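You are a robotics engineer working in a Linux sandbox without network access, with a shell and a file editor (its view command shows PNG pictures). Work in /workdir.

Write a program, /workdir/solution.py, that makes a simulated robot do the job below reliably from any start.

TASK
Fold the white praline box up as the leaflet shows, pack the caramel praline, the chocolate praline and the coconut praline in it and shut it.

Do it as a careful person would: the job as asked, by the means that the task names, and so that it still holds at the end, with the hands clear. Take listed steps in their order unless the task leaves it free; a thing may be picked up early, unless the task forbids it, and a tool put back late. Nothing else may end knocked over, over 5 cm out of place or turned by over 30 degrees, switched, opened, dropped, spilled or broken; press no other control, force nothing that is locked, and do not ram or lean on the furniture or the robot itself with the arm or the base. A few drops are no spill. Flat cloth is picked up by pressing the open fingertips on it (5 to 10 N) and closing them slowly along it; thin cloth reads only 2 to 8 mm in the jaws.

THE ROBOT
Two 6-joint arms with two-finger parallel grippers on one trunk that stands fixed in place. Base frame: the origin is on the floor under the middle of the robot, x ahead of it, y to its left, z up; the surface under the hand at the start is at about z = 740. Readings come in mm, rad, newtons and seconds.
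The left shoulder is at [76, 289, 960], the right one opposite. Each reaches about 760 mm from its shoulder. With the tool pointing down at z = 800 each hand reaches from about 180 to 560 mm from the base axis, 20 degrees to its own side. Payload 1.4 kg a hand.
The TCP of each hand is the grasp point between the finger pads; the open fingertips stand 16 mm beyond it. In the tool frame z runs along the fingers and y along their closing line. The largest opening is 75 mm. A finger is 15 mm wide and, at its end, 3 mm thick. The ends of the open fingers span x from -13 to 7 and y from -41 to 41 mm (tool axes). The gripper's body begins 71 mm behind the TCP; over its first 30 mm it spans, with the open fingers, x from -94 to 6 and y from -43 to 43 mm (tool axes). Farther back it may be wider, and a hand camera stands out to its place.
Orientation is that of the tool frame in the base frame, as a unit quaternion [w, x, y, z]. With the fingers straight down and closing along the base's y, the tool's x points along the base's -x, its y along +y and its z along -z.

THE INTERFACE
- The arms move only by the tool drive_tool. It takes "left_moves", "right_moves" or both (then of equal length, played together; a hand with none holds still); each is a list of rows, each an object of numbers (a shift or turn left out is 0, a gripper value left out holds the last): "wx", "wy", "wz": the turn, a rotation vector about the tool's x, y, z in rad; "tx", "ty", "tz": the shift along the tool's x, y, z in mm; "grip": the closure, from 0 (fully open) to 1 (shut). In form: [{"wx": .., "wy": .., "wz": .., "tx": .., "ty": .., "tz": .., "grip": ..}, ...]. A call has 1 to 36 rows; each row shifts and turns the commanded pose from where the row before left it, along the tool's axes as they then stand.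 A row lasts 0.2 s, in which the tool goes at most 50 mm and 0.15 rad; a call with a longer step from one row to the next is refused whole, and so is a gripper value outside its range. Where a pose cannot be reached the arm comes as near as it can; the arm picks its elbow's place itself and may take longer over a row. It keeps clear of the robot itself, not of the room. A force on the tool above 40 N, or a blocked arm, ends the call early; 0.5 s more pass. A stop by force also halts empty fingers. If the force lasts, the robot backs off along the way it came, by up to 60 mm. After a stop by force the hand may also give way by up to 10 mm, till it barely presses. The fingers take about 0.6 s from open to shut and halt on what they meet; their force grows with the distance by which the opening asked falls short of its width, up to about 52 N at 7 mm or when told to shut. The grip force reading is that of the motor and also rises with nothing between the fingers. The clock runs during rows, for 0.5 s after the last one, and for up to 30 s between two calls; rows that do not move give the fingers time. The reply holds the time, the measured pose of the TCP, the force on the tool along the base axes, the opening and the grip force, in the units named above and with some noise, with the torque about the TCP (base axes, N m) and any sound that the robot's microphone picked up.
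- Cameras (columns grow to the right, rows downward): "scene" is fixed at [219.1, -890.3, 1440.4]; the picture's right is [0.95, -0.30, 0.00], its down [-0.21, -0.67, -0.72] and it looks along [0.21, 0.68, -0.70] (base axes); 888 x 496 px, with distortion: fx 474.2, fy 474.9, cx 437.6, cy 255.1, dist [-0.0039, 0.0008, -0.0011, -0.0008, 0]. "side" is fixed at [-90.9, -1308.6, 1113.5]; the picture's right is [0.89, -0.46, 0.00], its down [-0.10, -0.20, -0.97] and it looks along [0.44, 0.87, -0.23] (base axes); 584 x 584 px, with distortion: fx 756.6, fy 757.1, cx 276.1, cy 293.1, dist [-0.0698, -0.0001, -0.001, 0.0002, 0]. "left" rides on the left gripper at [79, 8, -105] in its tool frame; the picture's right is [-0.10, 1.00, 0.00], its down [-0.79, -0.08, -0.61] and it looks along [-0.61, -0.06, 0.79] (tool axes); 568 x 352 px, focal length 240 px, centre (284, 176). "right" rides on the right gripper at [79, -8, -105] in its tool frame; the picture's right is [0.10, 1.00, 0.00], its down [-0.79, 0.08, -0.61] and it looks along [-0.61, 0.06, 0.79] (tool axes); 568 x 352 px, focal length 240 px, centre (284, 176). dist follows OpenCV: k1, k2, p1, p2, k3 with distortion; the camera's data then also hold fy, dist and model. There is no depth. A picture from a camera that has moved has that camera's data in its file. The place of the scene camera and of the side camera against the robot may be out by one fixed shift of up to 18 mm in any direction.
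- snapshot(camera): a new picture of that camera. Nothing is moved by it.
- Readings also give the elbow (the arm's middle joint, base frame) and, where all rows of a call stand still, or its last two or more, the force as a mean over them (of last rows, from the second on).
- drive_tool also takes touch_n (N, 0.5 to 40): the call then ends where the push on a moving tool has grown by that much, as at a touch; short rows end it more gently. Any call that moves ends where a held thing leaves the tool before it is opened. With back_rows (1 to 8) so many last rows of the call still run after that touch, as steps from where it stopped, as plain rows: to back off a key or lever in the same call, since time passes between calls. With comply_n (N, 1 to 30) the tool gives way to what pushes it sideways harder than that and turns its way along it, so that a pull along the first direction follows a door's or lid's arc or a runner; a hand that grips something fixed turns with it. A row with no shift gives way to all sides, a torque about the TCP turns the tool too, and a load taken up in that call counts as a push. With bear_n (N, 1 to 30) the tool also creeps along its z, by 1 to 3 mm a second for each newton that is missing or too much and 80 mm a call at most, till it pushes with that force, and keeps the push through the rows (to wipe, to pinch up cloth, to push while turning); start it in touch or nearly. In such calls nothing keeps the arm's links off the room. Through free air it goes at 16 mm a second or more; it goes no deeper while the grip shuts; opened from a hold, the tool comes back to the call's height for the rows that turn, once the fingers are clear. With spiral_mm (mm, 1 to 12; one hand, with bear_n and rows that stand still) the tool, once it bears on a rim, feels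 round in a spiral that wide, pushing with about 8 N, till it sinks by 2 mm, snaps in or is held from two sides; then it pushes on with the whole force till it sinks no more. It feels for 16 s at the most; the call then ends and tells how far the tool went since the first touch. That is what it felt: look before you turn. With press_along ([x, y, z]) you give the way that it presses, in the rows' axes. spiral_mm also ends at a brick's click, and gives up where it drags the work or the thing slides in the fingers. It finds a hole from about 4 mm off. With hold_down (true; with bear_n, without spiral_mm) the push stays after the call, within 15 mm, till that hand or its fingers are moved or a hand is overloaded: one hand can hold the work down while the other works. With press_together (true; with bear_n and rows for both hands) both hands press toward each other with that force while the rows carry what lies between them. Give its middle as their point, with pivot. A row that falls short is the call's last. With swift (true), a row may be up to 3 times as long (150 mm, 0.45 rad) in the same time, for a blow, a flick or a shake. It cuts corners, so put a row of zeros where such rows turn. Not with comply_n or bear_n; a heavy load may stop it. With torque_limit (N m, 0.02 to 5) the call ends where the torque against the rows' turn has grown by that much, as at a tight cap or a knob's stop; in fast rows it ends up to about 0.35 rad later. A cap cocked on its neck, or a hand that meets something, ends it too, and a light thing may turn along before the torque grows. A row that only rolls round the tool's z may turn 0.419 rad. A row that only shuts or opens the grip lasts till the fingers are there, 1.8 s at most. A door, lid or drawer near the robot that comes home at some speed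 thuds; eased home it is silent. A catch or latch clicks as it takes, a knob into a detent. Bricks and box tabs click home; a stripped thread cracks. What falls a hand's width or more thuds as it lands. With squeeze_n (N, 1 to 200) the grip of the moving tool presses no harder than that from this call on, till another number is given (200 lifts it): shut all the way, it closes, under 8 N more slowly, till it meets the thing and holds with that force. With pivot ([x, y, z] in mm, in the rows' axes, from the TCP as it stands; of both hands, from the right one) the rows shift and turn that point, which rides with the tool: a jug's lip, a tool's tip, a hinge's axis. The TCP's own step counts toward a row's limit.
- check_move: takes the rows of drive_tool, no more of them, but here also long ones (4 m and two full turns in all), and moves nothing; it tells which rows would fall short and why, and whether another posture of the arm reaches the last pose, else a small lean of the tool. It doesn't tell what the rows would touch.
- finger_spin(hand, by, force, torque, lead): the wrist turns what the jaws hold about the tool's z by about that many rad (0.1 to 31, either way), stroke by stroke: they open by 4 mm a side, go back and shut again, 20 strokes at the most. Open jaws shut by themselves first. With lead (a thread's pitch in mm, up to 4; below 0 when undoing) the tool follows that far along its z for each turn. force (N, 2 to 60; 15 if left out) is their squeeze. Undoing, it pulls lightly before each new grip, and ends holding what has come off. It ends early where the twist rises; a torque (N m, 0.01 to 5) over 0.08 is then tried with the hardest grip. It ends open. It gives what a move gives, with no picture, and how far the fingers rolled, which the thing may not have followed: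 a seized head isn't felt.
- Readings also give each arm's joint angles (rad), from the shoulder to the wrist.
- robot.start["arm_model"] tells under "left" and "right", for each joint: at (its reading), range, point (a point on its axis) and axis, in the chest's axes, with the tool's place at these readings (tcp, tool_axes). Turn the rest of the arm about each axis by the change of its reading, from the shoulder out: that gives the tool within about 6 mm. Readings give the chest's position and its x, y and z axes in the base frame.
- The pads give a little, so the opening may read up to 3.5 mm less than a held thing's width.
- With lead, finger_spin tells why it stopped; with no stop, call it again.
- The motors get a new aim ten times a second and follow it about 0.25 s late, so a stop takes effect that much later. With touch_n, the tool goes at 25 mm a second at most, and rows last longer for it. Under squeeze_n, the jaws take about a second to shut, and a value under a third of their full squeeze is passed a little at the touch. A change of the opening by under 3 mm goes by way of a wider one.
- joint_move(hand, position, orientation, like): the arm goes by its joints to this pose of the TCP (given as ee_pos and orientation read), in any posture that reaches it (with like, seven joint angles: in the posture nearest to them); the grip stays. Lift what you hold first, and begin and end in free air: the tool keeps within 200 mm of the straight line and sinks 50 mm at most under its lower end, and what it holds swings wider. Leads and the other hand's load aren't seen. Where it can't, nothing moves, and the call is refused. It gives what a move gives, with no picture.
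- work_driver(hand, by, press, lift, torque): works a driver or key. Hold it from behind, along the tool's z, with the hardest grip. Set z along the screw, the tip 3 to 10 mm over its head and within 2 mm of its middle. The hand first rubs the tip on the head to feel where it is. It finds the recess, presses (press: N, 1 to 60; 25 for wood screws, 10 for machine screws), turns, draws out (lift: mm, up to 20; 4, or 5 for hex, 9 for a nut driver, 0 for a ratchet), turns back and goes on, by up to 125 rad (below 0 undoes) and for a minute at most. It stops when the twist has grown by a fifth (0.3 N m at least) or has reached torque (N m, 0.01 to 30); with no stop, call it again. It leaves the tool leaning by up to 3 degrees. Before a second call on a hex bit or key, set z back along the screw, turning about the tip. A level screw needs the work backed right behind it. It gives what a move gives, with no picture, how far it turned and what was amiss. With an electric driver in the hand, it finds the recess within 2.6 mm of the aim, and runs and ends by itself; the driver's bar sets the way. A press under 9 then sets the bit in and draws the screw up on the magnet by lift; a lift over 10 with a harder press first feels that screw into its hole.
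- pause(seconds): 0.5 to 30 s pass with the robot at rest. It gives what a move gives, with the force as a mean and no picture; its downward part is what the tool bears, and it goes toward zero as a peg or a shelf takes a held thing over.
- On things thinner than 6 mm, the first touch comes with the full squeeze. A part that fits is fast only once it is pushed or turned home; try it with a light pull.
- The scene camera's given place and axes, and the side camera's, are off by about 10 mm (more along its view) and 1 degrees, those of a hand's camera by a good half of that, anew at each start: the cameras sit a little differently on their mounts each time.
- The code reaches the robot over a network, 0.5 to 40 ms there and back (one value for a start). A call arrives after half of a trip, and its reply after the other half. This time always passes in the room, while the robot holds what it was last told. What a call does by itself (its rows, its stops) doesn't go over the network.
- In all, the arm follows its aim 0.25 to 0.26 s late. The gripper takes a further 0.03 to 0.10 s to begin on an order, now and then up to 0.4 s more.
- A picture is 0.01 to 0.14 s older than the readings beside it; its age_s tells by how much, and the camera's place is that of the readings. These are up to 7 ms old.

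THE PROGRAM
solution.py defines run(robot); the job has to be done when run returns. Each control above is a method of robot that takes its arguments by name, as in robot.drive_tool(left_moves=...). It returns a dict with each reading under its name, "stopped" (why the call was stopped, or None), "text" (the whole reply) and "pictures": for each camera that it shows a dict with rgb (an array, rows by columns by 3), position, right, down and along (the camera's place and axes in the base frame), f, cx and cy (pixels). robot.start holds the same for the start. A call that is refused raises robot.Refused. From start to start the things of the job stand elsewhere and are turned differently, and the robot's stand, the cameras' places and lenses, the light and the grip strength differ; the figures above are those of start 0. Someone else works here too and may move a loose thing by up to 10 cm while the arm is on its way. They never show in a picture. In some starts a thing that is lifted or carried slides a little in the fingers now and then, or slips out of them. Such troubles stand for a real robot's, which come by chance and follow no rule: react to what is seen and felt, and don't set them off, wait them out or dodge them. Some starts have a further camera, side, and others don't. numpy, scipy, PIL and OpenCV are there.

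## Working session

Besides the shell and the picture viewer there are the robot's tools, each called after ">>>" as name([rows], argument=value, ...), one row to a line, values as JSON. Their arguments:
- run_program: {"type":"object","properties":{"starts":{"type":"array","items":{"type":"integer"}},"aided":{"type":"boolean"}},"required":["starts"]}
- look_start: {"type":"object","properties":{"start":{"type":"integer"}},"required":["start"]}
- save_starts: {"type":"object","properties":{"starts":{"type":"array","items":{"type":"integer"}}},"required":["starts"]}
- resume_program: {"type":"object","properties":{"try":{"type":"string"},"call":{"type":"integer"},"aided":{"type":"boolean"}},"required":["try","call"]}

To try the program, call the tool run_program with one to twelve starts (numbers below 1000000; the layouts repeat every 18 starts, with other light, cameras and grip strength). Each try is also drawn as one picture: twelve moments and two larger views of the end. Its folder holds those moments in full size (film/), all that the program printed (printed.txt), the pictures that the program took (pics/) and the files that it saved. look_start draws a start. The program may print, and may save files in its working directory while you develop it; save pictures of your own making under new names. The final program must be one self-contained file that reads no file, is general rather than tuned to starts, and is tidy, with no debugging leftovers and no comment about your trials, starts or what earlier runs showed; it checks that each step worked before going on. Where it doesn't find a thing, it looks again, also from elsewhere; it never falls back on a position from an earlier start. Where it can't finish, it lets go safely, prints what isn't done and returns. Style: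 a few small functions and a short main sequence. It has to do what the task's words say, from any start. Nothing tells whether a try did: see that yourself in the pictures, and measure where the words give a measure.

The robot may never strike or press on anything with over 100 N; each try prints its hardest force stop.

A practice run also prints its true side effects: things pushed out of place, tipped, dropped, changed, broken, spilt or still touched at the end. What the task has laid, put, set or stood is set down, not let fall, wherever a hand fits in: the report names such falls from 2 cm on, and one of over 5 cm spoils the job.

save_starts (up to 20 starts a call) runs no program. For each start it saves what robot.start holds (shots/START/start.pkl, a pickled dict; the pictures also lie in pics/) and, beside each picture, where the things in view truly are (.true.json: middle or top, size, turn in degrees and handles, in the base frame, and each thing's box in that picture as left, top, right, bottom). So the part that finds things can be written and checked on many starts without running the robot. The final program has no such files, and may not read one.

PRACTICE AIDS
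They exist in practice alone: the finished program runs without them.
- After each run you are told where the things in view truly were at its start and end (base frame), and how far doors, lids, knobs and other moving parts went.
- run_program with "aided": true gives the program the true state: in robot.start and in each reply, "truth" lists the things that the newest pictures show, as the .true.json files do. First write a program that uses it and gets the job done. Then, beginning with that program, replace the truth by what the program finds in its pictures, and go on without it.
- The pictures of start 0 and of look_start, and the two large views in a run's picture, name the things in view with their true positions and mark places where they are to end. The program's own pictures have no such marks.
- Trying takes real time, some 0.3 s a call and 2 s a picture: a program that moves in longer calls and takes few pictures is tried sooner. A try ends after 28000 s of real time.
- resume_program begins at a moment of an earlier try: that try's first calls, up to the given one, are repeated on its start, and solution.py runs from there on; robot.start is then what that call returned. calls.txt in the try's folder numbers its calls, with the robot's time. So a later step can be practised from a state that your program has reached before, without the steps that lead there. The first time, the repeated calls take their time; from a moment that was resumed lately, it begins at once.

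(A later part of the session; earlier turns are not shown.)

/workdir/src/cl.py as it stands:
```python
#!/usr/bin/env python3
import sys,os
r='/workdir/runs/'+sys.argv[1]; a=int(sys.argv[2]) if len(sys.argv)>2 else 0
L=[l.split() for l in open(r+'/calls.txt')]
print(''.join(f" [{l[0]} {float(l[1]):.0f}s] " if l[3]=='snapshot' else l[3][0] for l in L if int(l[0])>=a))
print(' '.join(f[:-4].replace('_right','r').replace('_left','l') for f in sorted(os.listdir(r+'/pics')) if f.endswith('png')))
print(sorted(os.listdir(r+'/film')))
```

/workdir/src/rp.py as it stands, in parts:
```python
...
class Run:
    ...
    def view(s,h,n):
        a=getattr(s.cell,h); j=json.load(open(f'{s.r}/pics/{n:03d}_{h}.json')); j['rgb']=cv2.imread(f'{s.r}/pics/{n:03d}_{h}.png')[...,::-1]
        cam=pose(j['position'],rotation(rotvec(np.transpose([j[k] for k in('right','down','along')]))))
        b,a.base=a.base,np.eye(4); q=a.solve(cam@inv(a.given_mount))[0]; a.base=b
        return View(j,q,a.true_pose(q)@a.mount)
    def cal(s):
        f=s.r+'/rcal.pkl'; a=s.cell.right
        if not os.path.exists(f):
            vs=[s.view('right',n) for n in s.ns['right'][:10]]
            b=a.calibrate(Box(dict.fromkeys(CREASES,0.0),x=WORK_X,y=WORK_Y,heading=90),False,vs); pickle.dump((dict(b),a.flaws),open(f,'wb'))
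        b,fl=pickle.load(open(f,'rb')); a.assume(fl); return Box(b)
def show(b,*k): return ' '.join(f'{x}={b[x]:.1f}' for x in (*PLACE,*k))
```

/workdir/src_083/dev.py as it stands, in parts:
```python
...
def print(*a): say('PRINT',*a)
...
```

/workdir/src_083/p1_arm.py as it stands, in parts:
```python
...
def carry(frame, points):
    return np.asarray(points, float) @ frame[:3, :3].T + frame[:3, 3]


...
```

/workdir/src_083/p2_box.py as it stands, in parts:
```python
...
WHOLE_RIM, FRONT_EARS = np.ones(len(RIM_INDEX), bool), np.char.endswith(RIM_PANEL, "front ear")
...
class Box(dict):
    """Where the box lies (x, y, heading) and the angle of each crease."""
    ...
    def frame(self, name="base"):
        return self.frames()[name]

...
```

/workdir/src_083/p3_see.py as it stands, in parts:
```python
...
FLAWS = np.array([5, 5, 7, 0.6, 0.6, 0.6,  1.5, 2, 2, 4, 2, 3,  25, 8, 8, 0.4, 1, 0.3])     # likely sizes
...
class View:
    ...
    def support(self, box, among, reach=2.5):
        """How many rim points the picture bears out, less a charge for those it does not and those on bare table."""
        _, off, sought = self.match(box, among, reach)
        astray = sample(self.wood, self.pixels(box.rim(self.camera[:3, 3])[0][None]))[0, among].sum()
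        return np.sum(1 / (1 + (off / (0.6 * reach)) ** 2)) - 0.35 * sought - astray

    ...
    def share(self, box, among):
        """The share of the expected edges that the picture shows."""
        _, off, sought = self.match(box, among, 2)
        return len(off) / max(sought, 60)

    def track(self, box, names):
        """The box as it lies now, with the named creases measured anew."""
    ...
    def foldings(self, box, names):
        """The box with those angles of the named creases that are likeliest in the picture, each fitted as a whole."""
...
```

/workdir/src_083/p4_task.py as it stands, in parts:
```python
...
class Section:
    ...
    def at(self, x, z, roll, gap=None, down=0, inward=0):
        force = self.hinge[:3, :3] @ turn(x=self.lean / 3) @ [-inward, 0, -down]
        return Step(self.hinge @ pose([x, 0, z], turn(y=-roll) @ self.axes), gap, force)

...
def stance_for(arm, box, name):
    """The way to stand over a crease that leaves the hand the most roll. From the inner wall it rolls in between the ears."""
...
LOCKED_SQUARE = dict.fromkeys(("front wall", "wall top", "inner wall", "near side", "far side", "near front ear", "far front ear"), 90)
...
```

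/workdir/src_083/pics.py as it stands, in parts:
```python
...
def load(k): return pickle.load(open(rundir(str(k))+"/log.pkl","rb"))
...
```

```bash
cd /workdir/src; export OMP_NUM_THREADS=1; cat > t16.py <<'E'
from rp import *
r=Run('085_start318'); b=r.cal()
b.update(LOCKED_SQUARE,x=391,y=-128,heading=90); b.update({'near back ear':87,'far back ear':87,'far wing':90})
for n,names in [(518,['near wing'])]+[(n,['near wing']) for n in (531,544,557,569,580,592,603,615,626,638)]+[(641,[]),(653,[]),(656,['tuck flap']),(668,['tuck flap']),(681,['tuck flap']),(694,['tuck flap'])]+[(n,['back wall','lid']) for n in(765,789,817,820,848,879,909)]:
    v=r.view('right',n)
    try: b=v.track(b,names)
    except Failed: print(n,'none'); continue
    f=max(v.foldings(b,['far wing']),key=lambda f:v.support(f,WHOLE_RIM))
    print(n,show(b,*names),'%.2f'%v.share(b,WHOLE_RIM),'FG %.1f NW %.1f FB %.0f NB %.0f FS %.0f'%(f['far wing'],f['near wing'],f['far back ear'],f['near back ear'],f['far side']))
E
python3 t16.py; cd ..;  python3 - <<'E'
import cv2,numpy as np
r='runs/085_start318/'
ims=[cv2.imread(r+f'pics/{n}_right.png')[:230,100:480] for n in (518,653,789,820)]
a=np.vstack([np.hstack(ims[i:i+2]) for i in (0,2)])
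cv2.imwrite('view/a.png',cv2.resize(a,None,fx=1.8,fy=1.8,interpolation=cv2.INTER_CUBIC))
E
for r in runs/081_start15 runs/082_start20 runs/077_start0; do grep -A22 "lid lifted" $r/out.txt | cut -c1-130; done
```

```text
518 x=391.0 y=-128.1 heading=89.6 near wing=0.0 0.99 FG 90.9 NW 0.0 FB 87 NB 87 FS 90
531 x=389.4 y=-129.5 heading=89.3 near wing=3.4 0.99 FG 90.6 NW 3.4 FB 87 NB 87 FS 90
544 x=388.7 y=-128.5 heading=89.4 near wing=24.9 1.00 FG 90.6 NW 24.9 FB 87 NB 87 FS 90
557 x=392.4 y=-127.5 heading=90.1 near wing=79.8 0.84 FG 99.2 NW 80.4 FB 87 NB 87 FS 90
569 x=392.9 y=-128.9 heading=90.4 near wing=82.0 0.86 FG 97.9 NW 82.3 FB 87 NB 87 FS 90
580 x=394.5 y=-127.6 heading=91.2 near wing=81.7 0.84 FG 99.2 NW 82.5 FB 87 NB 87 FS 90
592 x=395.1 y=-126.9 heading=91.8 near wing=85.2 0.81 FG 98.5 NW 85.9 FB 87 NB 87 FS 90
603 x=396.1 y=-128.4 heading=93.1 near wing=85.3 0.96 FG 88.9 NW 85.3 FB 87 NB 87 FS 90
615 x=396.6 y=-126.5 heading=94.2 near wing=85.3 0.93 FG 88.7 NW 85.3 FB 87 NB 87 FS 90
626 x=397.7 y=-126.2 heading=95.1 near wing=86.6 0.98 FG 88.7 NW 86.6 FB 87 NB 87 FS 90
638 x=398.9 y=-124.8 heading=95.9 near wing=88.4 0.95 FG 88.6 NW 88.4 FB 87 NB 87 FS 90
641 x=398.3 y=-125.4 heading=95.7 0.70 FG 85.0 NW 88.4 FB 87 NB 85 FS 89
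653 x=397.5 y=-127.5 heading=90.2 0.72 FG 88.8 NW 88.4 FB 87 NB 87 FS 91
656 x=397.2 y=-126.5 heading=90.6 tuck flap=3.0 0.91 FG 87.8 NW 89.7 FB 88 NB 87 FS 89
668 x=400.5 y=-126.0 heading=90.4 tuck flap=9.8 0.87 FG 85.0 NW 94.7 FB 88 NB 86 FS 88
681 x=399.6 y=-124.9 heading=90.8 tuck flap=25.0 0.82 FG 82.0 NW 95.9 FB 88 NB 85 FS 88
694 x=400.5 y=-120.0 heading=90.2 tuck flap=53.0 0.85 FG 82.0 NW 87.2 FB 88 NB 84 FS 90
765 x=400.3 y=-119.7 heading=89.8 back wall=1.0 lid=0.0 0.92 FG 83.5 NW 89.1 FB 86 NB 86 FS 88
789 x=401.8 y=-121.7 heading=90.3 back wall=23.5 lid=0.0 0.96 FG 82.0 NW 89.5 FB 88 NB 88 FS 90
817 x=411.2 y=-101.0 heading=90.8 back wall=37.9 lid=16.3 0.85 FG 75.6 NW 89.7 FB 87 NB 87 FS 89
820 x=411.4 y=-99.6 heading=90.7 back wall=38.2 lid=15.8 0.87 FG 75.8 NW 89.5 FB 87 NB 87 FS 89
848 x=423.7 y=-78.3 heading=91.6 back wall=37.6 lid=19.5 0.86 FG 71.4 NW 89.7 FB 86 NB 86 FS 88
879 x=437.5 y=-56.4 heading=93.9 back wall=36.1 lid=20.9 0.83 FG 71.4 NW 89.3 FB 87 NB 87 FS 88
909 x=447.9 y=-35.3 heading=95.6 back wall=35.9 lid=20.8 0.79 FG 70.0 NW 90.0 FB 86 NB 87 FS 88
== ck 861 lid lifted t=1739 cpu 81
862 shut_lid/let_go l e 0,4,-2 F 1,1,2 g30 | 
863 let_go/withdraw l e 1,2,-3 F 5,5,-4 g30 | 
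864 park/travel l g30 | FB87
865 view_from/travel r g60 | 
866 view_from/travel r e 0,-1,-2 F 1,-1,1 g75 | 
868 LOOK BW23(23) LID0(-1) at -7,-2,0 sh0.97 3s
869 approach/travel l g30 | 
870 back_up/approach l e 3,-1,-2 F 2,3,4 g0 | 
871 shut_lid/back_up l e 0,-1,0 F 3,4,2 g0 | 
872 swing_lid/travel r g75 | 
873 swing_lid/travel r e -3,-3,1 F 1,3,-2 g0 | 
874 shut_lid/swing_lid r e 2,2,-2 F -1,-2,2 g0 | 
875 shut_lid/swing_lid r e -4,1,-4 F -3,-6,2 g0 | 401,-128 LID9 coc365,-90,751t0 cho435,-98,751t0 car362,-160,751t0
876 shut_lid/swing_lid r e 3,0,4 F 0,-2,4 g0 | 401,-129 BW90 LID65
877 shut_lid/tuck_in l e 0,1,0 F 8,12,-3 g42 | NB90 FB90
878 shut_lid/tuck_in l e 2,0,1 F 6,3,2 g42 | LID71 cho436,-98,751t0
879 shut_lid/tuck_in r e 0,3,-3 F 0,-1,3 g0 | 
880 shut_lid/tuck_in r e 5,6,-3 F -1,-4,-2 g0 | cho435,-98,751t0
881 shut_lid/tuck_in l e -1,0,4 F 2,-3,1 g32 | 401,-131 NB89 FB89 BW86 LID77 TF96 coc365,-92,751t0 cho436,-100,751t0 car362,-162,7
882 shut_lid/tuck_in l e -2,-1,5 F 2,-1,2 g32 | LID83 TF98 car362,-163,751t0
== ck 882 tucked t=1779 cpu 84
883 shut_lid/tuck_in l e 0,0,1 F 7,10,2 g32 | BW87 LID88 TF90
== ck 723 lid lifted t=1183 cpu 68
724 shut_lid/let_go l e 3,6,-9 F 4,2,0 g30 | 
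725 let_go/withdraw l e 1,3,-6 F 4,4,-4 g30 | 
726 park/travel l g30 | FB88
727 view_from/travel r g60 | 
728 view_from/travel r e -1,-1,2 F -1,1,-2 g75 | 
730 LOOK BW23(24) LID0(-1) at 7,4,0 sh0.97 3s
731 approach/travel l g30 | FS89
732 back_up/approach l e 2,1,-1 F -1,-1,3 g0 | 
733 shut_lid/back_up l e 0,-1,0 F 4,9,2 g0 | 
734 swing_lid/travel r g75 | 
735 swing_lid/travel r e -4,-3,0 F 2,4,-1 g0 | 
736 shut_lid/swing_lid r e 2,2,-1 F 6,5,2 g0 | 
737 shut_lid/swing_lid r e -5,0,-2 F -1,0,-2 g0 | 394,-123 LID9 coc359,-81,751t0 cho429,-86,751t0 car359,-155,751t0
738 shut_lid/swing_lid r e 3,-2,4 F 0,0,5 g0 | BW90 LID66
739 shut_lid/tuck_in l e 3,0,-1 F 7,9,-3 g42 | NB90 FB90
740 shut_lid/tuck_in l e 3,1,-2 F 5,4,2 g42 | LID72 car359,-156,751t0
741 shut_lid/tuck_in r e -3,1,-1 F -2,0,3 g0 | 394,-124
742 shut_lid/tuck_in r e 4,5,-1 F -2,-4,-2 g0 | 394,-123
743 shut_lid/tuck_in l e -1,0,6 F 3,-2,4 g32 | 394,-124 NB89 FB89 BW86 LID76 TF98 coc360,-81,751t0
744 shut_lid/tuck_in l e -2,1,4 F 3,-1,4 g32 | LID83 car359,-157,751t0
== ck 744 tucked t=1222 cpu 71
745 shut_lid/tuck_in l e 1,-1,0 F 7,8,2 g32 | BW87 LID88 TF90 car359,-156,751t0
== ck 670 lid lifted t=1142 cpu 78
671 shut_lid/let_go l e 2,-3,-2 F 2,4,2 g14 | 394,-126 coc359,-84,751t0 cho427,-89,751t0 car360,-157,751t0
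672 let_go/withdraw l e 4,-2,-5 F -2,1,-3 g14 | 
673 park/travel l g14 | NB87 FB87 BW26
674 view_from/travel r g60 | 
675 view_from/travel r e -1,0,2 F 0,-1,-3 g75 | 
677 LOOK BW27(26) LID1(1) at 2,2,0 sh0.94 3s
678 view_from/travel r g75 | 
680 LOOK BW26(26) LID1(1) at 1,3,0 sh0.89 3s
681 approach/travel l g14 | 
682 back_up/approach l e 1,1,-2 F -2,-4,0 g0 | 
683 shut_lid/back_up l e -2,0,0 F 4,6,2 g0 | 
684 swing_lid/travel r g75 | 
685 swing_lid/travel r e -3,-3,1 F 2,3,0 g0 | 
686 shut_lid/swing_lid r e 2,2,-1 F 5,4,2 g0 | 
687 shut_lid/swing_lid r e -3,1,-2 F -2,-5,1 g0 | 396,-124 h90 LID10 coc360,-81,751t0 cho427,-85,751t0 car362,-154,751t0
688 shut_lid/swing_lid r e 2,-1,7 F 1,2,4 g0 | BW90 LID64 FG87
689 shut_lid/tuck_in l e 0,-1,1 F 5,7,-2 g42 | NB90 FB90
690 shut_lid/tuck_in l e 2,1,-1 F 5,7,1 g42 | LID73
691 shut_lid/tuck_in r e 2,1,-1 F -1,3,2 g0 | 
692 shut_lid/tuck_in r e 4,4,-1 F -3,-5,-5 g0 | 
693 shut_lid/tuck_in l e 0,0,5 F 2,-4,2 g32 | 395,-124 NB89 FB89 BW86 LID77 TF94 car362,-155,751t0
694 shut_lid/tuck_in l e -2,-2,5 F 1,-5,2 g32 | 395,-126 BW87 LID84 TF95 coc360,-82,751t0 cho427,-86,751t0 car362,-156,751t0
```

View /workdir/view/a.png

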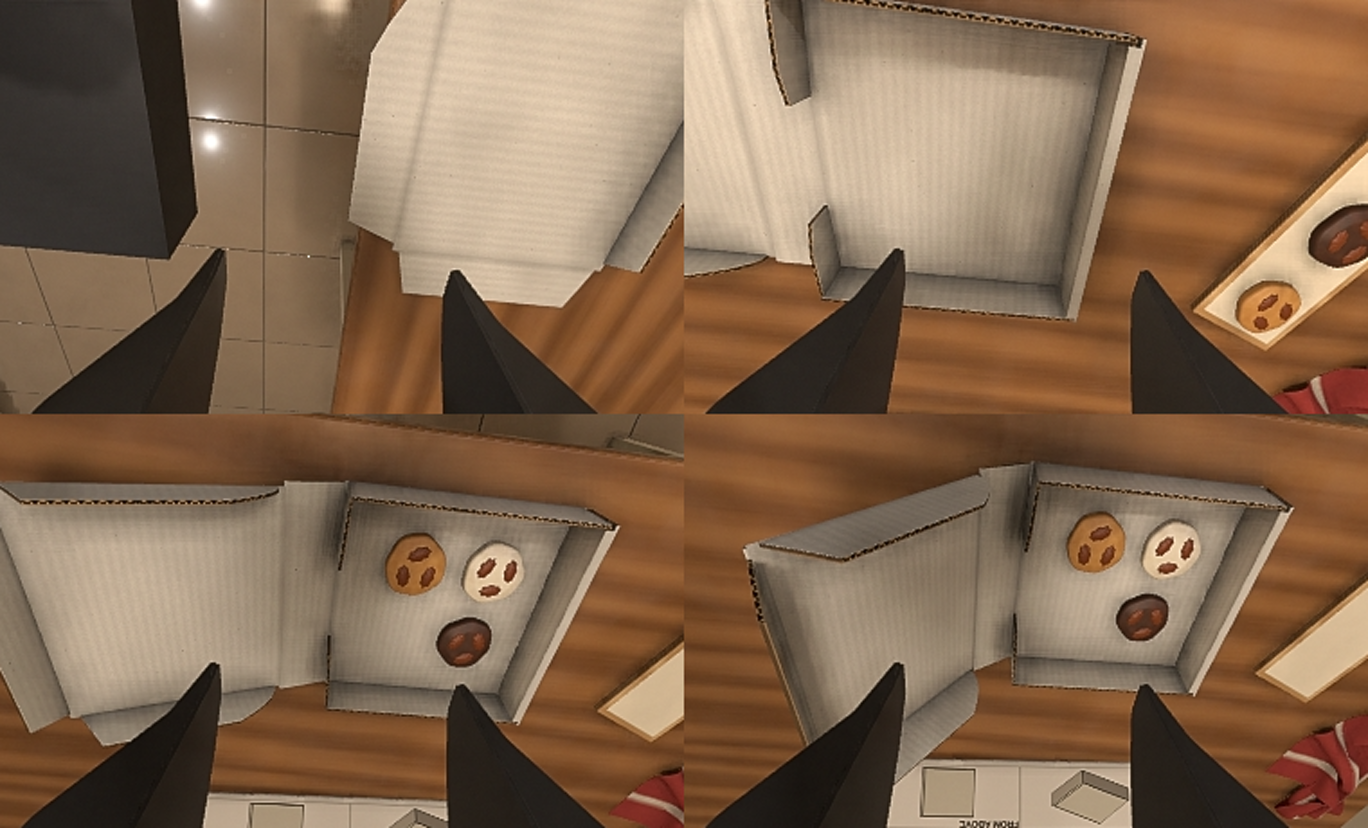

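```bash
cd /workdir; export OMP_NUM_THREADS=1; python3 - <<'E'
import pickle,glob,re
for r in sorted(glob.glob('runs/07[7-9]_*')+glob.glob('runs/08[012]_*')):
    t=open(r+'/out.txt').read()
    if 'lid lifted' not in t: continue
    L=pickle.load(open(r+'/log.pkl','rb'))
    for w in('far wing','near wing'):
        m=re.search(r'== ck (\d+) '+w,t)
        if not m: continue
        n0=int(m[1]); last=None; o=[]
        for e in L:
            if e['n']>=n0 and w in e.get('fresh',[]):
                v=e['true'][w]
                if last is None or abs(v-last)>0.7: o.append(f"{e['n']-n0}:{e['tag'].split('/')[-1][:6]}:{v:.1f}"); last=v
        print(r[5:],w[0],' '.join(o[:9]))
E
```

```text
077_start0 f 0:view:90.8 71:prise:86.1 73:prise:84.9 204:swing_:86.9 219:travel:87.9
077_start0 n 0:view:90.6
077_start6 f 0:view:94.2 71:prise:91.2 83:prise:88.4
077_start6 n 0:view:93.3 151:tuck_i:92.4
078_start1 f 0:view:92.1 81:prise:89.6 93:prise:87.3
078_start1 n 0:view:92.7 154:tuck_i:92.0
078_start2 f 0:view:92.6 71:prise:90.4 83:prise:88.8
078_start2 n 0:view:88.4
078_start5 f 0:view:91.9 79:prise:86.4
078_start5 n 0:view:90.8
078_start7 f 0:view:93.6 69:prise:91.0 81:prise:88.2
078_start7 n 0:view:89.3
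079_start10 f 0:view:94.3 82:prise:92.8 95:prise:90.2
079_start10 n 0:view:95.5 149:tuck_i:94.7
079_start11 f 0:view:92.2 26:prise:91.2 90:prise:83.7 92:prise:83.0 222:swing_:86.8 229:tuck_i:87.5
079_start11 n 0:view:91.1
079_start9 f 0:view:94.2 164:prise:88.9 176:prise:86.7 296:swing_:87.7
079_start9 n 0:view:89.2 167:tuck_i:88.4
080_start3 f 0:view:94.5 83:prise:88.3 85:prise:87.5 95:prise:85.6 215:swing_:87.0 230:travel:87.9
080_start3 n 0:view:90.7
080_start4 f 0:view:95.0 101:prise:93.8 113:prise:91.7
080_start4 n 0:view:92.8 163:tuck_i:92.1
080_start8 f 0:view:91.6 71:prise:86.0 72:wait:85.2 203:swing_:86.9 217:withdr:87.9
080_start8 n 0:view:93.1
081_start13 f 0:view:95.6 82:prise:94.8 94:prise:92.2
081_start13 n 0:view:92.2
081_start14 f 0:view:92.9 108:prise:90.0 120:prise:88.0
081_start14 n 0:view:91.6
081_start15 f 0:view:89.8 118:bend_f:89.1
081_start15 n 0:view:88.7
081_start16 f 0:view:95.3 60:prise:94.0 72:prise:91.3
081_start16 n 0:view:90.6
082_start17 f 0:view:94.2 82:prise:92.2 94:prise:89.6
082_start17 n 0:view:93.6 153:tuck_i:92.7
082_start20 f 0:view:94.5 96:prise:92.5 108:prise:90.3
082_start20 n 0:view:88.7
082_start30 f 0:view:96.2 103:prise:94.1 115:prise:91.8
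082_start30 n 0:view:90.4
082_start5 f 0:view:94.2 108:prise:92.9 130:prise:91.3
082_start5 n 0:view:94.1 178:tuck_i:93.3
```

```bash
cd /workdir/src; export OMP_NUM_THREADS=1; ./cl.py 085_start311 0 | head -1 | cut -c1-1100; cat > t16.py <<'E'
from rp import *
r=Run('085_start311'); b=r.cal(); print(show(b),(r.cell.right.flaws*FLAWS).round(1))
for x in(380,400,430):
  for n in('far wing','near wing','tuck flap'):
    c=Box(b,x=x,y=-130,heading=90); s=stance_for(r.cell.right,c,n); h=s.section.at(0,0,0).pose
    print(x,n,s.merit,s.least_roll,s.most_roll,'outer',s.section.outer,'lean',s.section.lean,'tip',carry(inv(c.frame()),h[:3,3]).round(),'body',carry(inv(c.frame())@h,[-94,0,-87]).round())
E
python3 t16.py; cd ..;  python3 - <<'E'
import cv2,numpy as np
r='runs/085_start311/'
ims=[cv2.imread(r+f'pics/{n:03d}_right.png')[:260] for n in (55,58,73,97,112,141,144,148,151,161,178,185)]
a=np.vstack([np.hstack(ims[i:i+3]) for i in (0,3,6,9)])
cv2.imwrite('view/a.png',cv2.resize(a,None,fx=.8,fy=.8,interpolation=cv2.INTER_AREA))
E
```

```text
jjp [4 3s] jp [7 5s] jp [10 8s] jp [13 11s] jp [16 13s] jp [19 15s] jp [22 18s] jp [25 20s] jp [28 22s] jp [31 24s] jp [34 34s] jdddddpdjdp [46 61s] jp [49 63s] jdddddddjdp [61 82s] jdddddjdp [71 94s] jdddddjdp [81 106s] jdddddddjdp [93 122s] jjp [97 126s] jp [100 129s] jp [103 131s] jp [106 133s] jp [109 135s] jp [112 137s] jp [115 140s] jjp [119 148s] jp [122 153s] jp [125 158s] jp [128 160s] jp [131 166s] jp [134 170s] jp [137 173s] jp [140 178s] jp [143 183s] jp [146 186s] jp [149 191s] jp [152 195s] jp [155 198s] jp [158 203s] jdddddpdjdp [170 231s] jdddddpdjdp [182 262s] jdddddpdjdp [194 286s] jdddddpddjdp [207 310s] jp [210 313s] jdddddpddjdp [223 336s] jp [226 339s] jjddjddddpdddjddjjdp [247 376s] jp [250 379s] jjddjddddpdddjddjjdp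 [271 415s] jp [274 418s] jjddjddddpdddjddjjdp [295 456s] jp [298 460s] jjddjddddpdddjddjjdp [319 496s] jp [322 499s] jdddddpdjdp [334 525s] jdddddpdjdp [346 547s] jdddddddpdjdp [360 577s] jdddddpddjdp [373 599s] jp [376 603s] jddddddddjdp [389 619s] jddjdp [396 628s] jdddddpdjdp [408 647s] jdddddddddddddddddddddddddddddddjjddddddddjddjjdp [458 729s
x=408.6 y=-191.3 heading=61.0 [ -2.6   3.7 -12.1  -0.9  -0.3   0.1   0.   -1.1   0.7   4.6  -0.2  -1.4
   0.   -0.   -6.2  -0.1  -0.7   0. ]
380 far wing 0.0 -16 48 outer -1 lean 0 tip [-255.  -92.    2.] body [-161.  -92.   88.]
380 near wing 0.0 -16 48 outer -1 lean 0 tip [-255.   92.    2.] body [-349.   92.   88.]
380 tuck flap 0.0 -16 48 outer -1 lean 0 tip [-342.   -0.    2.] body [-342.  -94.   88.]
400 far wing 0.0 -12 48 outer -1 lean 0 tip [-255.  -92.    2.] body [-161.  -92.   88.]
400 near wing 0.0 -16 48 outer 1 lean 0 tip [-255.   92.    2.] body [-161.   92.   88.]
400 tuck flap 0.0 -16 48 outer -1 lean 0 tip [-342.   -0.    2.] body [-342.  -94.   88.]
430 far wing -17.0 -8 48 outer -1 lean -10 tip [-255.  -92.    2.] body [-147.  -92.   71.]
430 near wing -2.75 -16 45 outer 1 lean 0 tip [-230.   92.    2.] body [-136.   92.   88.]
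430 tuck flap 0.0 -16 48 outer -1 lean 0 tip [-342.   -0.    2.] body [-342.  -94.   88.]
```

View /workdir/view/a.png

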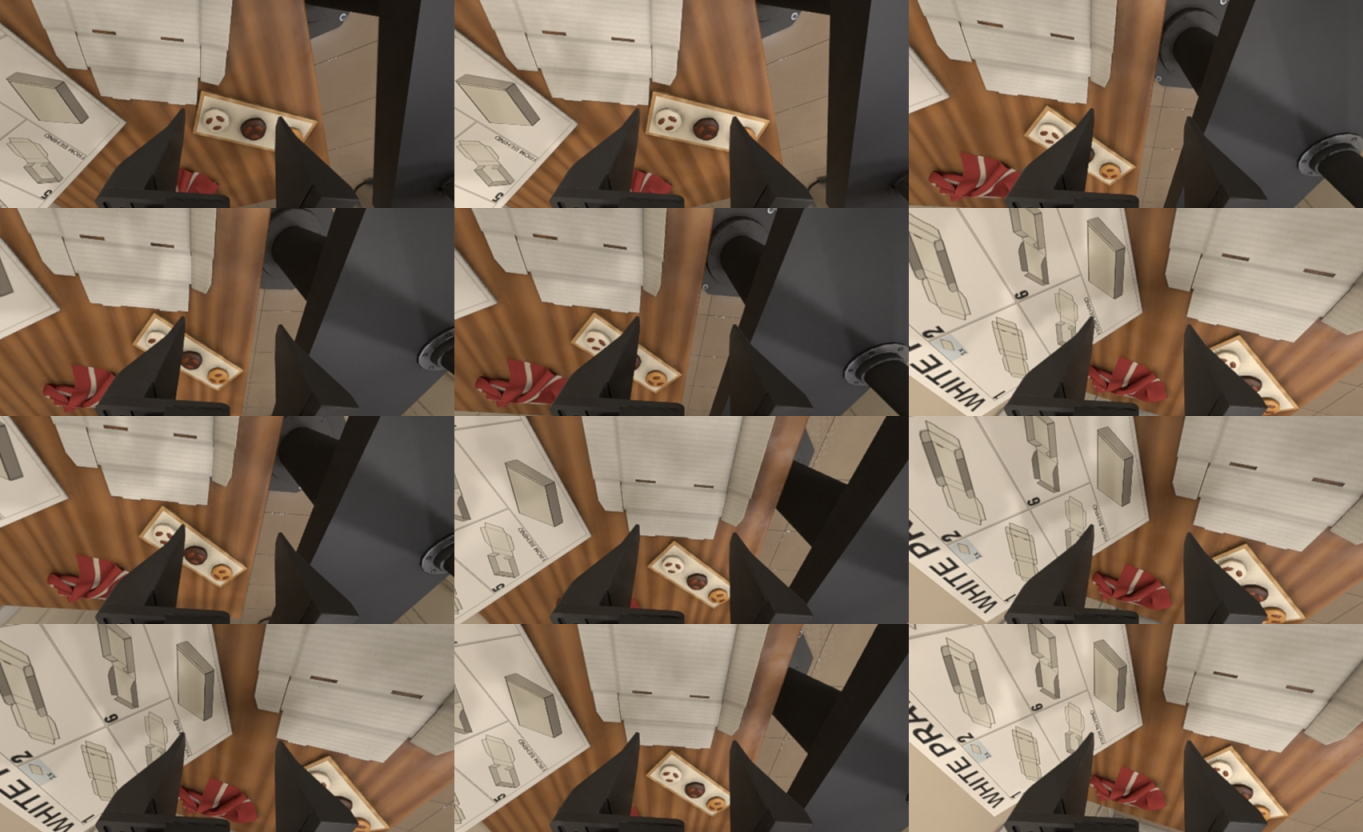

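```bash
cd /workdir/src; export OMP_NUM_THREADS=1; cat > t16.py <<'E'
from rp import *
r=Run('085_start311'); b=r.cal()
N,F=['near side'],['far side']
for n,names in [(39,N),(55,N),(58,N),(73,N),(85,N),(97,N),(112,N),(141,F),(144,N),(148,N),(151,F),(155,N),(158,N),(161,F),(178,N),(181,N),(185,F),(199,F),(213,F),(227,F),(241,F)]:
    v=r.view('right',n)
    if n==73: b.update(x=395,y=-200,heading=90)
    try: b=v.track(b,names)
    except Failed: print(n,'none'); continue
    print(n,show(b,*N,*F),'%.2f'%v.share(b,WHOLE_RIM),v.camera[:3,3].round(),np.degrees(v.joints).round())
print([round(r.view('right',n).share(r.cal(),WHOLE_RIM),2) for n in r.ns['right'][:10]])
E
python3 t16.py; cd ..; for r in runs/08[012]_*; do echo -n "${r#runs/} "; grep -h "CAL right" $r/out.txt | cut -d']' -f1 | cut -c16- | tr -d ',' | tr '\n' ' '; grep -h "LOOK [FN]S" $r/out.txt | awk '{print substr($3,1,2) $5}' | sed -n '1p;4p;6p;9p;11p' | tr '\n' ' '; echo; done
```

```text
39 x=407.9 y=-193.0 heading=60.6 near side=0.0 far side=0.0 0.97 [ 298.  -98. 1082.] [ 48.  39.  55.  81.  90. -13.]
55 x=405.7 y=-190.0 heading=60.7 near side=24.5 far side=0.0 0.98 [ 299.  -99. 1082.] [ 47.  39.  55.  81.  90. -12.]
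58 x=405.8 y=-187.5 heading=60.7 near side=24.6 far side=0.0 0.97 [ 297.  -97. 1080.] [ 47.  39.  55.  81.  90. -12.]
73 x=406.2 y=-210.8 heading=86.1 near side=39.3 far side=0.0 0.99 [ 254. -178. 1080.] [ 53.   9.  97.  69.  90. -35.]
85 x=409.3 y=-207.2 heading=86.0 near side=39.9 far side=0.0 1.00 [ 269. -173. 1080.] [ 50.  13.  92.  70.  89. -35.]
97 x=413.1 y=-205.2 heading=85.5 near side=39.9 far side=0.0 1.00 [ 274. -169. 1080.] [ 50.  15.  90.  70.  89. -35.]
112 x=402.2 y=-205.8 heading=88.2 near side=45.2 far side=0.0 0.98 [ 256. -178. 1081.] [ 53.   9.  97.  69.  90. -36.]
141 x=424.8 y=-193.8 heading=88.8 near side=45.2 far side=9.6 0.56 [ 524. -196. 1063.] [ 27.  52.  34.  68.  92. -61.]
144 x=377.7 y=-225.8 heading=87.7 near side=59.8 far side=9.6 0.57 [ 283. -165. 1083.] [ 50.  16.  88.  72.  89. -37.]
148 x=402.6 y=-204.6 heading=88.3 near side=46.4 far side=9.6 1.00 [ 399. -216. 1100.] [ 32.  29.  66.  80.  91. -54.]
151 x=425.7 y=-193.5 heading=88.9 near side=46.4 far side=9.3 0.59 [ 525. -198. 1069.] [ 27.  52.  33.  68.  92. -61.]
155 x=373.0 y=-230.2 heading=87.6 near side=62.4 far side=9.3 0.59 [ 284. -162. 1082.] [ 50.  17.  87.  72.  89. -37.]
158 x=403.1 y=-204.3 heading=88.3 near side=46.6 far side=9.3 1.00 [ 394. -221. 1102.] [ 32.  28.  68.  80.  91. -54.]
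161 x=424.6 y=-194.2 heading=88.8 near side=46.6 far side=9.5 0.58 [ 524. -199. 1060.] [ 27.  53.  35.  69.  92. -61.]
178 x=402.9 y=-204.3 heading=88.3 near side=46.4 far side=9.5 1.00 [ 390. -223. 1103.] [ 32.  27.  69.  79.  91. -54.]
181 none
185 x=408.6 y=-202.6 heading=88.2 near side=46.4 far side=0.0 0.89 [ 506. -213. 1084.] [ 26.  46.  42.  69.  91. -61.]
199 x=418.8 y=-197.1 heading=89.5 near side=46.4 far side=5.0 0.62 [ 528. -195. 1070.] [ 27.  56.  26.  72.  92. -61.]
213 x=416.7 y=-201.4 heading=88.6 near side=46.4 far side=23.7 0.87 [ 531. -190. 1058.] [ 27.  51.  38.  62.  93. -62.]
227 x=414.1 y=-201.4 heading=88.5 near side=46.4 far side=39.2 0.89 [ 529. -196. 1064.] [ 27.  50.  39.  62.  93. -61.]
241 x=408.6 y=-201.9 heading=88.1 near side=46.4 far side=79.3 1.00 [ 405. -172. 1083.] [ 37.  37.  58.  80.  90. -51.]
[np.float64(0.97), np.float64(1.0), np.float64(0.92), np.float64(0.89), np.float64(0.94), np.float64(0.94), np.float64(0.99), np.float64(1.0), np.float64(0.91), np.float64(0.85)]
080_start12 [-3.3 -6.0 12.7 0.2 0.1 0.4 0.0 -1.3 0.3 2.5 -1.8 1.2 -0.0 -0.0 -5.3 -0.1 -0.4 0.0 NS-16,5,0 NS-18,6,0 FS-16,6,0 FS-12,9,0 NS-17,4,0 
080_start3 [1.3 6.9 0.0 -0.2 -0.4 -0.1 -0.0 -1.1 -0.0 -3.7 1.2 2.6 0.0 0.0 -1.5 0.3 -0.6 -0.0 FS15,-1,-1 FS16,-2,-1 FS17,-2,-1 NS14,-4,0 NS14,-3,0 
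080_start4 [3.7 -4.5 1.6 -0.1 0.1 -0.2 0.0 -1.0 0.0 -0.5 2.0 4.4 0.0 -0.0 -1.7 -0.2 -0.3 0.0 NS2,-5,-1 NS0,-4,-2 NS-3,-2,-1 FS0,-3,-1 NS-3,-5,-1 
080_start8 [-0.2 -2.5 2.5 -0.2 -0.5 -0.1 0.1 -0.8 0.0 0.2 -1.2 3.6 -0.0 -0.0 -3.1 -0.4 -0.7 0.0 NS-6,5,0 NS-7,6,0 FS-5,5,0 FS-4,5,0 NS-5,6,0 
081_start13 [3.2 1.5 -7.0 -0.0 -0.2 -0.4 0.0 -1.3 -0.4 -0.4 0.6 1.0 -0.0 -0.0 -3.4 -0.3 -0.2 0.0 NS1,-3,0 NS-1,-1,-1 NS-1,-2,-1 FS2,-2,-1 FS2,-2,-1 
081_start14 [3.9 -2.1 -2.2 -0.0 0.1 0.4 -0.0 -0.7 0.3 1.3 1.8 1.3 -0.0 -0.0 -1.2 0.0 -0.5 -0.0 NS-12,-6,0 NS-13,-6,-1 NS-12,-6,-1 FS-6,-1,-1 NS-12,-4,-1 
081_start15 [0.1 -1.2 -1.4 0.3 0.1 0.0 0.0 -0.8 0.2 0.8 -0.5 -1.1 -0.0 0.0 -1.4 -0.0 -0.3 0.0 FS-10,1,-1 FS-8,0,-1 FS-8,0,0 NS-8,-1,0 NS-9,-1,0 
081_start16 [0.5 0.9 7.2 0.3 0.2 0.0 0.1 -0.5 0.6 -6.2 -0.9 2.4 0.0 0.0 2.4 -0.7 -0.8 0.0 NS21,4,0 NS15,7,0 FS21,3,-1 FS21,5,0 NS17,2,0 
082_start17 [0.7 -11.3 -2.6 0.1 0.1 -0.6 0.0 -0.6 -0.1 0.7 2.7 1.8 -0.0 0.0 -3.4 -0.1 -0.6 0.0 NS-6,-8,-1 NS-7,-9,-1 FS-4,-8,-1 FS-6,-8,-1 NS-6,-8,-1 
082_start20 [2.0 5.3 4.2 0.6 0.4 -0.3 0.0 -0.6 -0.5 -1.7 -0.8 3.1 0.0 0.0 0.3 -0.1 -0.1 0.0 FS6,5,0 FS6,5,0 FS6,2,0 NS3,4,0 NS5,4,0 
082_start30 [-3.7 -9.8 -0.5 0.0 -0.5 0.1 0.0 -1.2 0.1 2.5 -1.8 1.1 -0.0 0.0 -5.4 -0.2 -0.5 0.0 NS-15,4,0 NS-16,7,0 FS-15,6,0 FS-14,4,0 NS-14,6,0 
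082_start5 [2.2 -1.1 3.6 -0.4 -0.0 -0.4 0.0 -0.6 0.5 4.2 -0.3 -1.3 -0.0 0.0 -3.3 -0.1 -0.6 0.0 NS-26,-1,-1 NS-26,-2,0 FS-20,3,-1 NS-24,-2,-1 
```

```bash
cd /workdir; export OMP_NUM_THREADS=1; python3 - <<'E'
import pickle,glob,re,numpy as np
rows=[]
for r in sorted(glob.glob('runs/07[7-9]_*')+glob.glob('runs/08[012]_*')):
    L=pickle.load(open(r+'/log.pkl','rb'))
    E=[(e,L[i-1],L[i-2]) for i,e in enumerate(L) if e.get('fit') and 'right' in e['r'].get('pictures',{'right':0}) and e['name']=='snapshot']
    E=[x for x in E if np.linalg.norm(x[0]['camera'][:3,3]-x[0]['r']['right_ee_pos'])<160]
    if len(E)<10: continue
    off=np.array([[e['fit'][k]-e['true'][k] for k in('x','y')] for e,_,_ in E]); off-=np.median(off,0)
    for (e,p,pp),o in zip(E,off):
        q=np.degrees(e['r']['right_joint angles']); rad=np.hypot(e['r']['right_ee_pos'][0]-76,e['r']['right_ee_pos'][1]+289)
        rows.append((q[3],np.hypot(*o),r[5:],e['names'],rad,e['r']['right_ee_pos'][2],np.subtract(e['r']['right_ee_pos'],p['r']['right_ee_pos']).round(1),np.subtract(e['r']['right_ee_pos'],pp['r']['right_ee_pos']).round(1),np.round(e['r']['right_force'])))
q=np.array([r[:2] for r in rows])
for a in range(20,130,8):
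    m=(q[:,0]>=a)&(q[:,0]<a+8)
    if m.any(): print(a,m.sum(),np.median(q[m,1]).round(1),q[m,1].max().round(1))
for r in sorted(rows,key=lambda r:-r[1])[:14]: print(*[round(x,1) if isinstance(x,float) else x for x in r])
E
```

```text
Traceback (most recent call last):
  File "<stdin>", line 6, in <module>
KeyError: 'right_ee_pos'
```

```bash
cd /workdir; export OMP_NUM_THREADS=1; python3 - <<'E'
import pickle,glob,re,numpy as np
rows=[]
for r in sorted(glob.glob('runs/07[7-9]_*')+glob.glob('runs/08[012]_*')):
    L=pickle.load(open(r+'/log.pkl','rb'))
    E=[(e,L[i-1],L[i-2]) for i,e in enumerate(L) if e.get('fit') and 'right' in e['r'].get('pictures',{}) and e['name']=='snapshot']
    if len(E)<10: continue
    off=np.array([[e['fit'][k]-e['true'][k] for k in('x','y')] for e,_,_ in E]); off-=np.median(off,0)
    for (e,p,pp),o in zip(E,off):
        P=p['r']; q=np.degrees(P['right_joint angles']); rad=np.hypot(P['right_ee_pos'][0]-76,P['right_ee_pos'][1]+289)
        rows.append((q[3],np.hypot(*o),r[5:],e['names'],rad,P['right_ee_pos'][2],np.subtract(P['right_ee_pos'],pp['r']['right_ee_pos']).round(1),q.round()))
q=np.array([r[:2] for r in rows])
for a in range(20,130,8):
    m=(q[:,0]>=a)&(q[:,0]<a+8)
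    if m.any(): print(a,m.sum(),np.median(q[m,1]).round(1),q[m,1].max().round(1))
for r in sorted(rows,key=lambda r:-r[1])[:14]: print(*[round(x,1) if isinstance(x,float) else x for x in r])
E
```

```text
20 9 3.8 7.3
28 38 2.4 41.1
36 76 1.8 7.6
44 84 2.3 6.5
52 203 2.0 7.0
60 280 1.8 5.9
68 105 1.5 4.0
76 76 1.5 3.1
84 144 1.4 4.7
92 87 1.9 5.0
100 50 1.5 3.7
108 28 1.7 4.4
116 44 1.5 2.6
32.3 41.1 082_start5 ('far wing',) 527.2 974.7 [11.3 -0.2 -6.7] [-14.  52.   0.  32.  76.  89.  78.]
32.7 8.9 082_start5 ('far wing',) 520.6 990.5 [ 0.  -0.3  0.3] [-17.  50.   0.  33.  77.  89.  75.]
32.0 8.4 082_start5 ('far side',) 534.3 974.5 [0.3 0.  0.4] [ 26.  53.   0.  32.  70.  92. -60.]
30.1 8.4 078_start5 ('far side',) 533.2 962.9 [1.1 0.7 2.3] [ 27.  55.   0.  30.  72.  92. -60.]
36.2 7.6 082_start5 ('far wing',) 510.3 969.9 [0. 0. 0.] [-14.  50.   0.  36.  77.  89.  77.]
24.7 7.3 079_start10 ('far side',) 525.6 974.0 [-0.4  0.  -4.1] [ 25.  56.   0.  25.  77.  91. -60.]
52.2 7.0 081_start16 ('near side',) 423.4 959.9 [-0.1  0.   0. ] [54. 41.  0. 52. 76. 89. -7.]
28.2 6.7 081_start16 ('far side',) 498.0 952.0 [-1.4 -0.5 -2. ] [ 26.  56.   0.  28.  82.  92. -64.]
44.2 6.5 080_start4 ('near wing',) 452.4 965.4 [0. 0. 0.] [-12.  46.   0.  44.  83.  87.  63.]
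40.7 6.4 081_start16 ('near side',) 423.5 972.4 [0.  0.  0.1] [54. 46.  0. 41. 85. 91. -8.]
37.9 6.3 082_start5 ('far wing',) 510.7 972.1 [0. 0. 0.] [-14.  49.   0.  38.  76.  88.  77.]
34.3 6.2 078_start5 ('far side',) 529.4 963.1 [0.1 0.  0. ] [ 27.  53.   0.  34.  69.  92. -60.]
55.0 6.2 082_start5 ('near side',) 392.8 967.9 [0.1 0.2 0. ] [ 48.  39.   0.  55.  81.  89. -12.]
39.7 5.9 082_start5 ('far wing',) 508.3 971.9 [0. 0. 0.] [-14.  48.   0.  40.  75.  89.  77.]
```

```bash
cd /workdir; python3 - <<'E'
import glob,re,collections
H=collections.Counter()
for r in sorted(glob.glob('runs/07[7-9]_*')+glob.glob('runs/08[012]_*')):
    T=open(r+'/out.txt').read().split('\n'); look=''
    for i,l in enumerate(T):
        if ' LOOK ' in l and l.split()[2]!='at': look=l.split()[2]
        if 'take_flap/approach' in l and i+3<len(T) and ' F ' in T[i+1]:
            F=[int(x) for x in re.search(r' F (\S+)',T[i+1])[1].split(',')]
            stop=any('passed its limit' in x for x in T[i+1:i+4])
            H[F[2]//3*3,stop]+=1
            if stop or F[2]>10: print(r[5:],look,stop,'|',T[i+1][:62],'|',T[i+2][22:90])
print(sorted(H.items()))
E
```

```text
078_start1 NW23(22) True | 436 fold_flap/take_flap r e 3,5,0 F 2,7,18 g39 |  | p r e 3,17,-20 F 1,1,1 g30 | NW20 stopped in row 2 (right hand): the
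078_start2 NS26(22) True | 133 fold_flap/take_flap r e -2,5,1 F -2,5,23 g43 |  | p r e -2,26,-23 F 0,0,1 g28 | 389,-203 NS13 FS79 stopped in row 3 (r
079_start10 NS35(34) True | 64 shift_box/take_flap r e 2,3,-2 F -1,5,5 g39 |  |  r e 1,9,-10 F -2,-2,1 g15 | 464,-291 h99 NS44 stopped in row 3 (rig
079_start10 FS36(36) True | 140 fold_flap/take_flap r e 3,2,-4 F 1,-2,1 g40 |  stopped in  | e right arm: stopped in row 4 (right hand): the force on the tool pa
079_start4 IW28(27) True | 299 fold_flap/take_flap r e 0,0,2 F 13,-11,0 g41 |  | p r e 15,0,-11 F 4,-3,2 g16 | 407,-202 NF86 FF87 WT3 IW37 stopped in
079_start9 NS23(20) True | 64 shift_box/take_flap r e -1,8,1 F 0,1,1 g43 |  stopped in ro | e right arm: stopped in row 4 (right hand): the force on the tool pa
080_start3 NW23(24) True | 511 fold_flap/take_flap r e 2,6,0 F 1,1,1 g39 |  stopped in ro | e right arm: stopped in row 3 (right hand): the force on the tool pa
080_start3 NW23(24) False | 520 fold_flap/take_flap r e 2,0,0 F 1,7,14 g39 |  | p r e 0,-4,3 F -1,0,0 g2 | 382,-135 NB86 NW72
081_start14 NS29(27) False | 73 shift_box/take_flap r e -2,3,0 F 0,8,11 g42 |  |  r e -1,-5,3 F 0,1,0 g3 | 460,-214 NS69
081_start15 NS26(24) False | 208 fold_flap/take_flap r e -1,5,0 F -3,4,19 g43 |  | p r e 4,-10,7 F -2,3,2 g2 | 410,-198 NS70
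082_start17 NS24(22) False | 49 fold_flap/take_flap r e -2,6,0 F -2,2,14 g42 |  |  r e -1,-1,2 F 1,1,1 g5 | 455,-283 NS59
082_start17 NS45(45) True | 143 fold_flap/take_flap r e -3,4,-2 F 1,2,4 g34 |  | p r e -1,6,-7 F 0,1,0 g10 | 407,-232 NS58 stopped in row 3 (right ha
082_start20 NS25(21) False | 145 fold_flap/take_flap r e -1,6,1 F -6,5,19 g43 |  | p r e 2,1,-1 F 2,0,-1 g7 | 413,-201 h91 NS45 FS78
082_start20 NW23(22) False | 543 fold_flap/take_flap r e 0,4,0 F 1,6,13 g38 |  | p r e -2,4,-2 F 0,-1,-4 g6 | 410,-134 NW48
[((-3, False), 5), ((0, False), 157), ((0, True), 4), ((3, False), 101), ((3, True), 2), ((6, False), 8), ((9, False), 5), ((12, False), 3), ((18, False), 2), ((18, True), 1), ((21, True), 1)]
```

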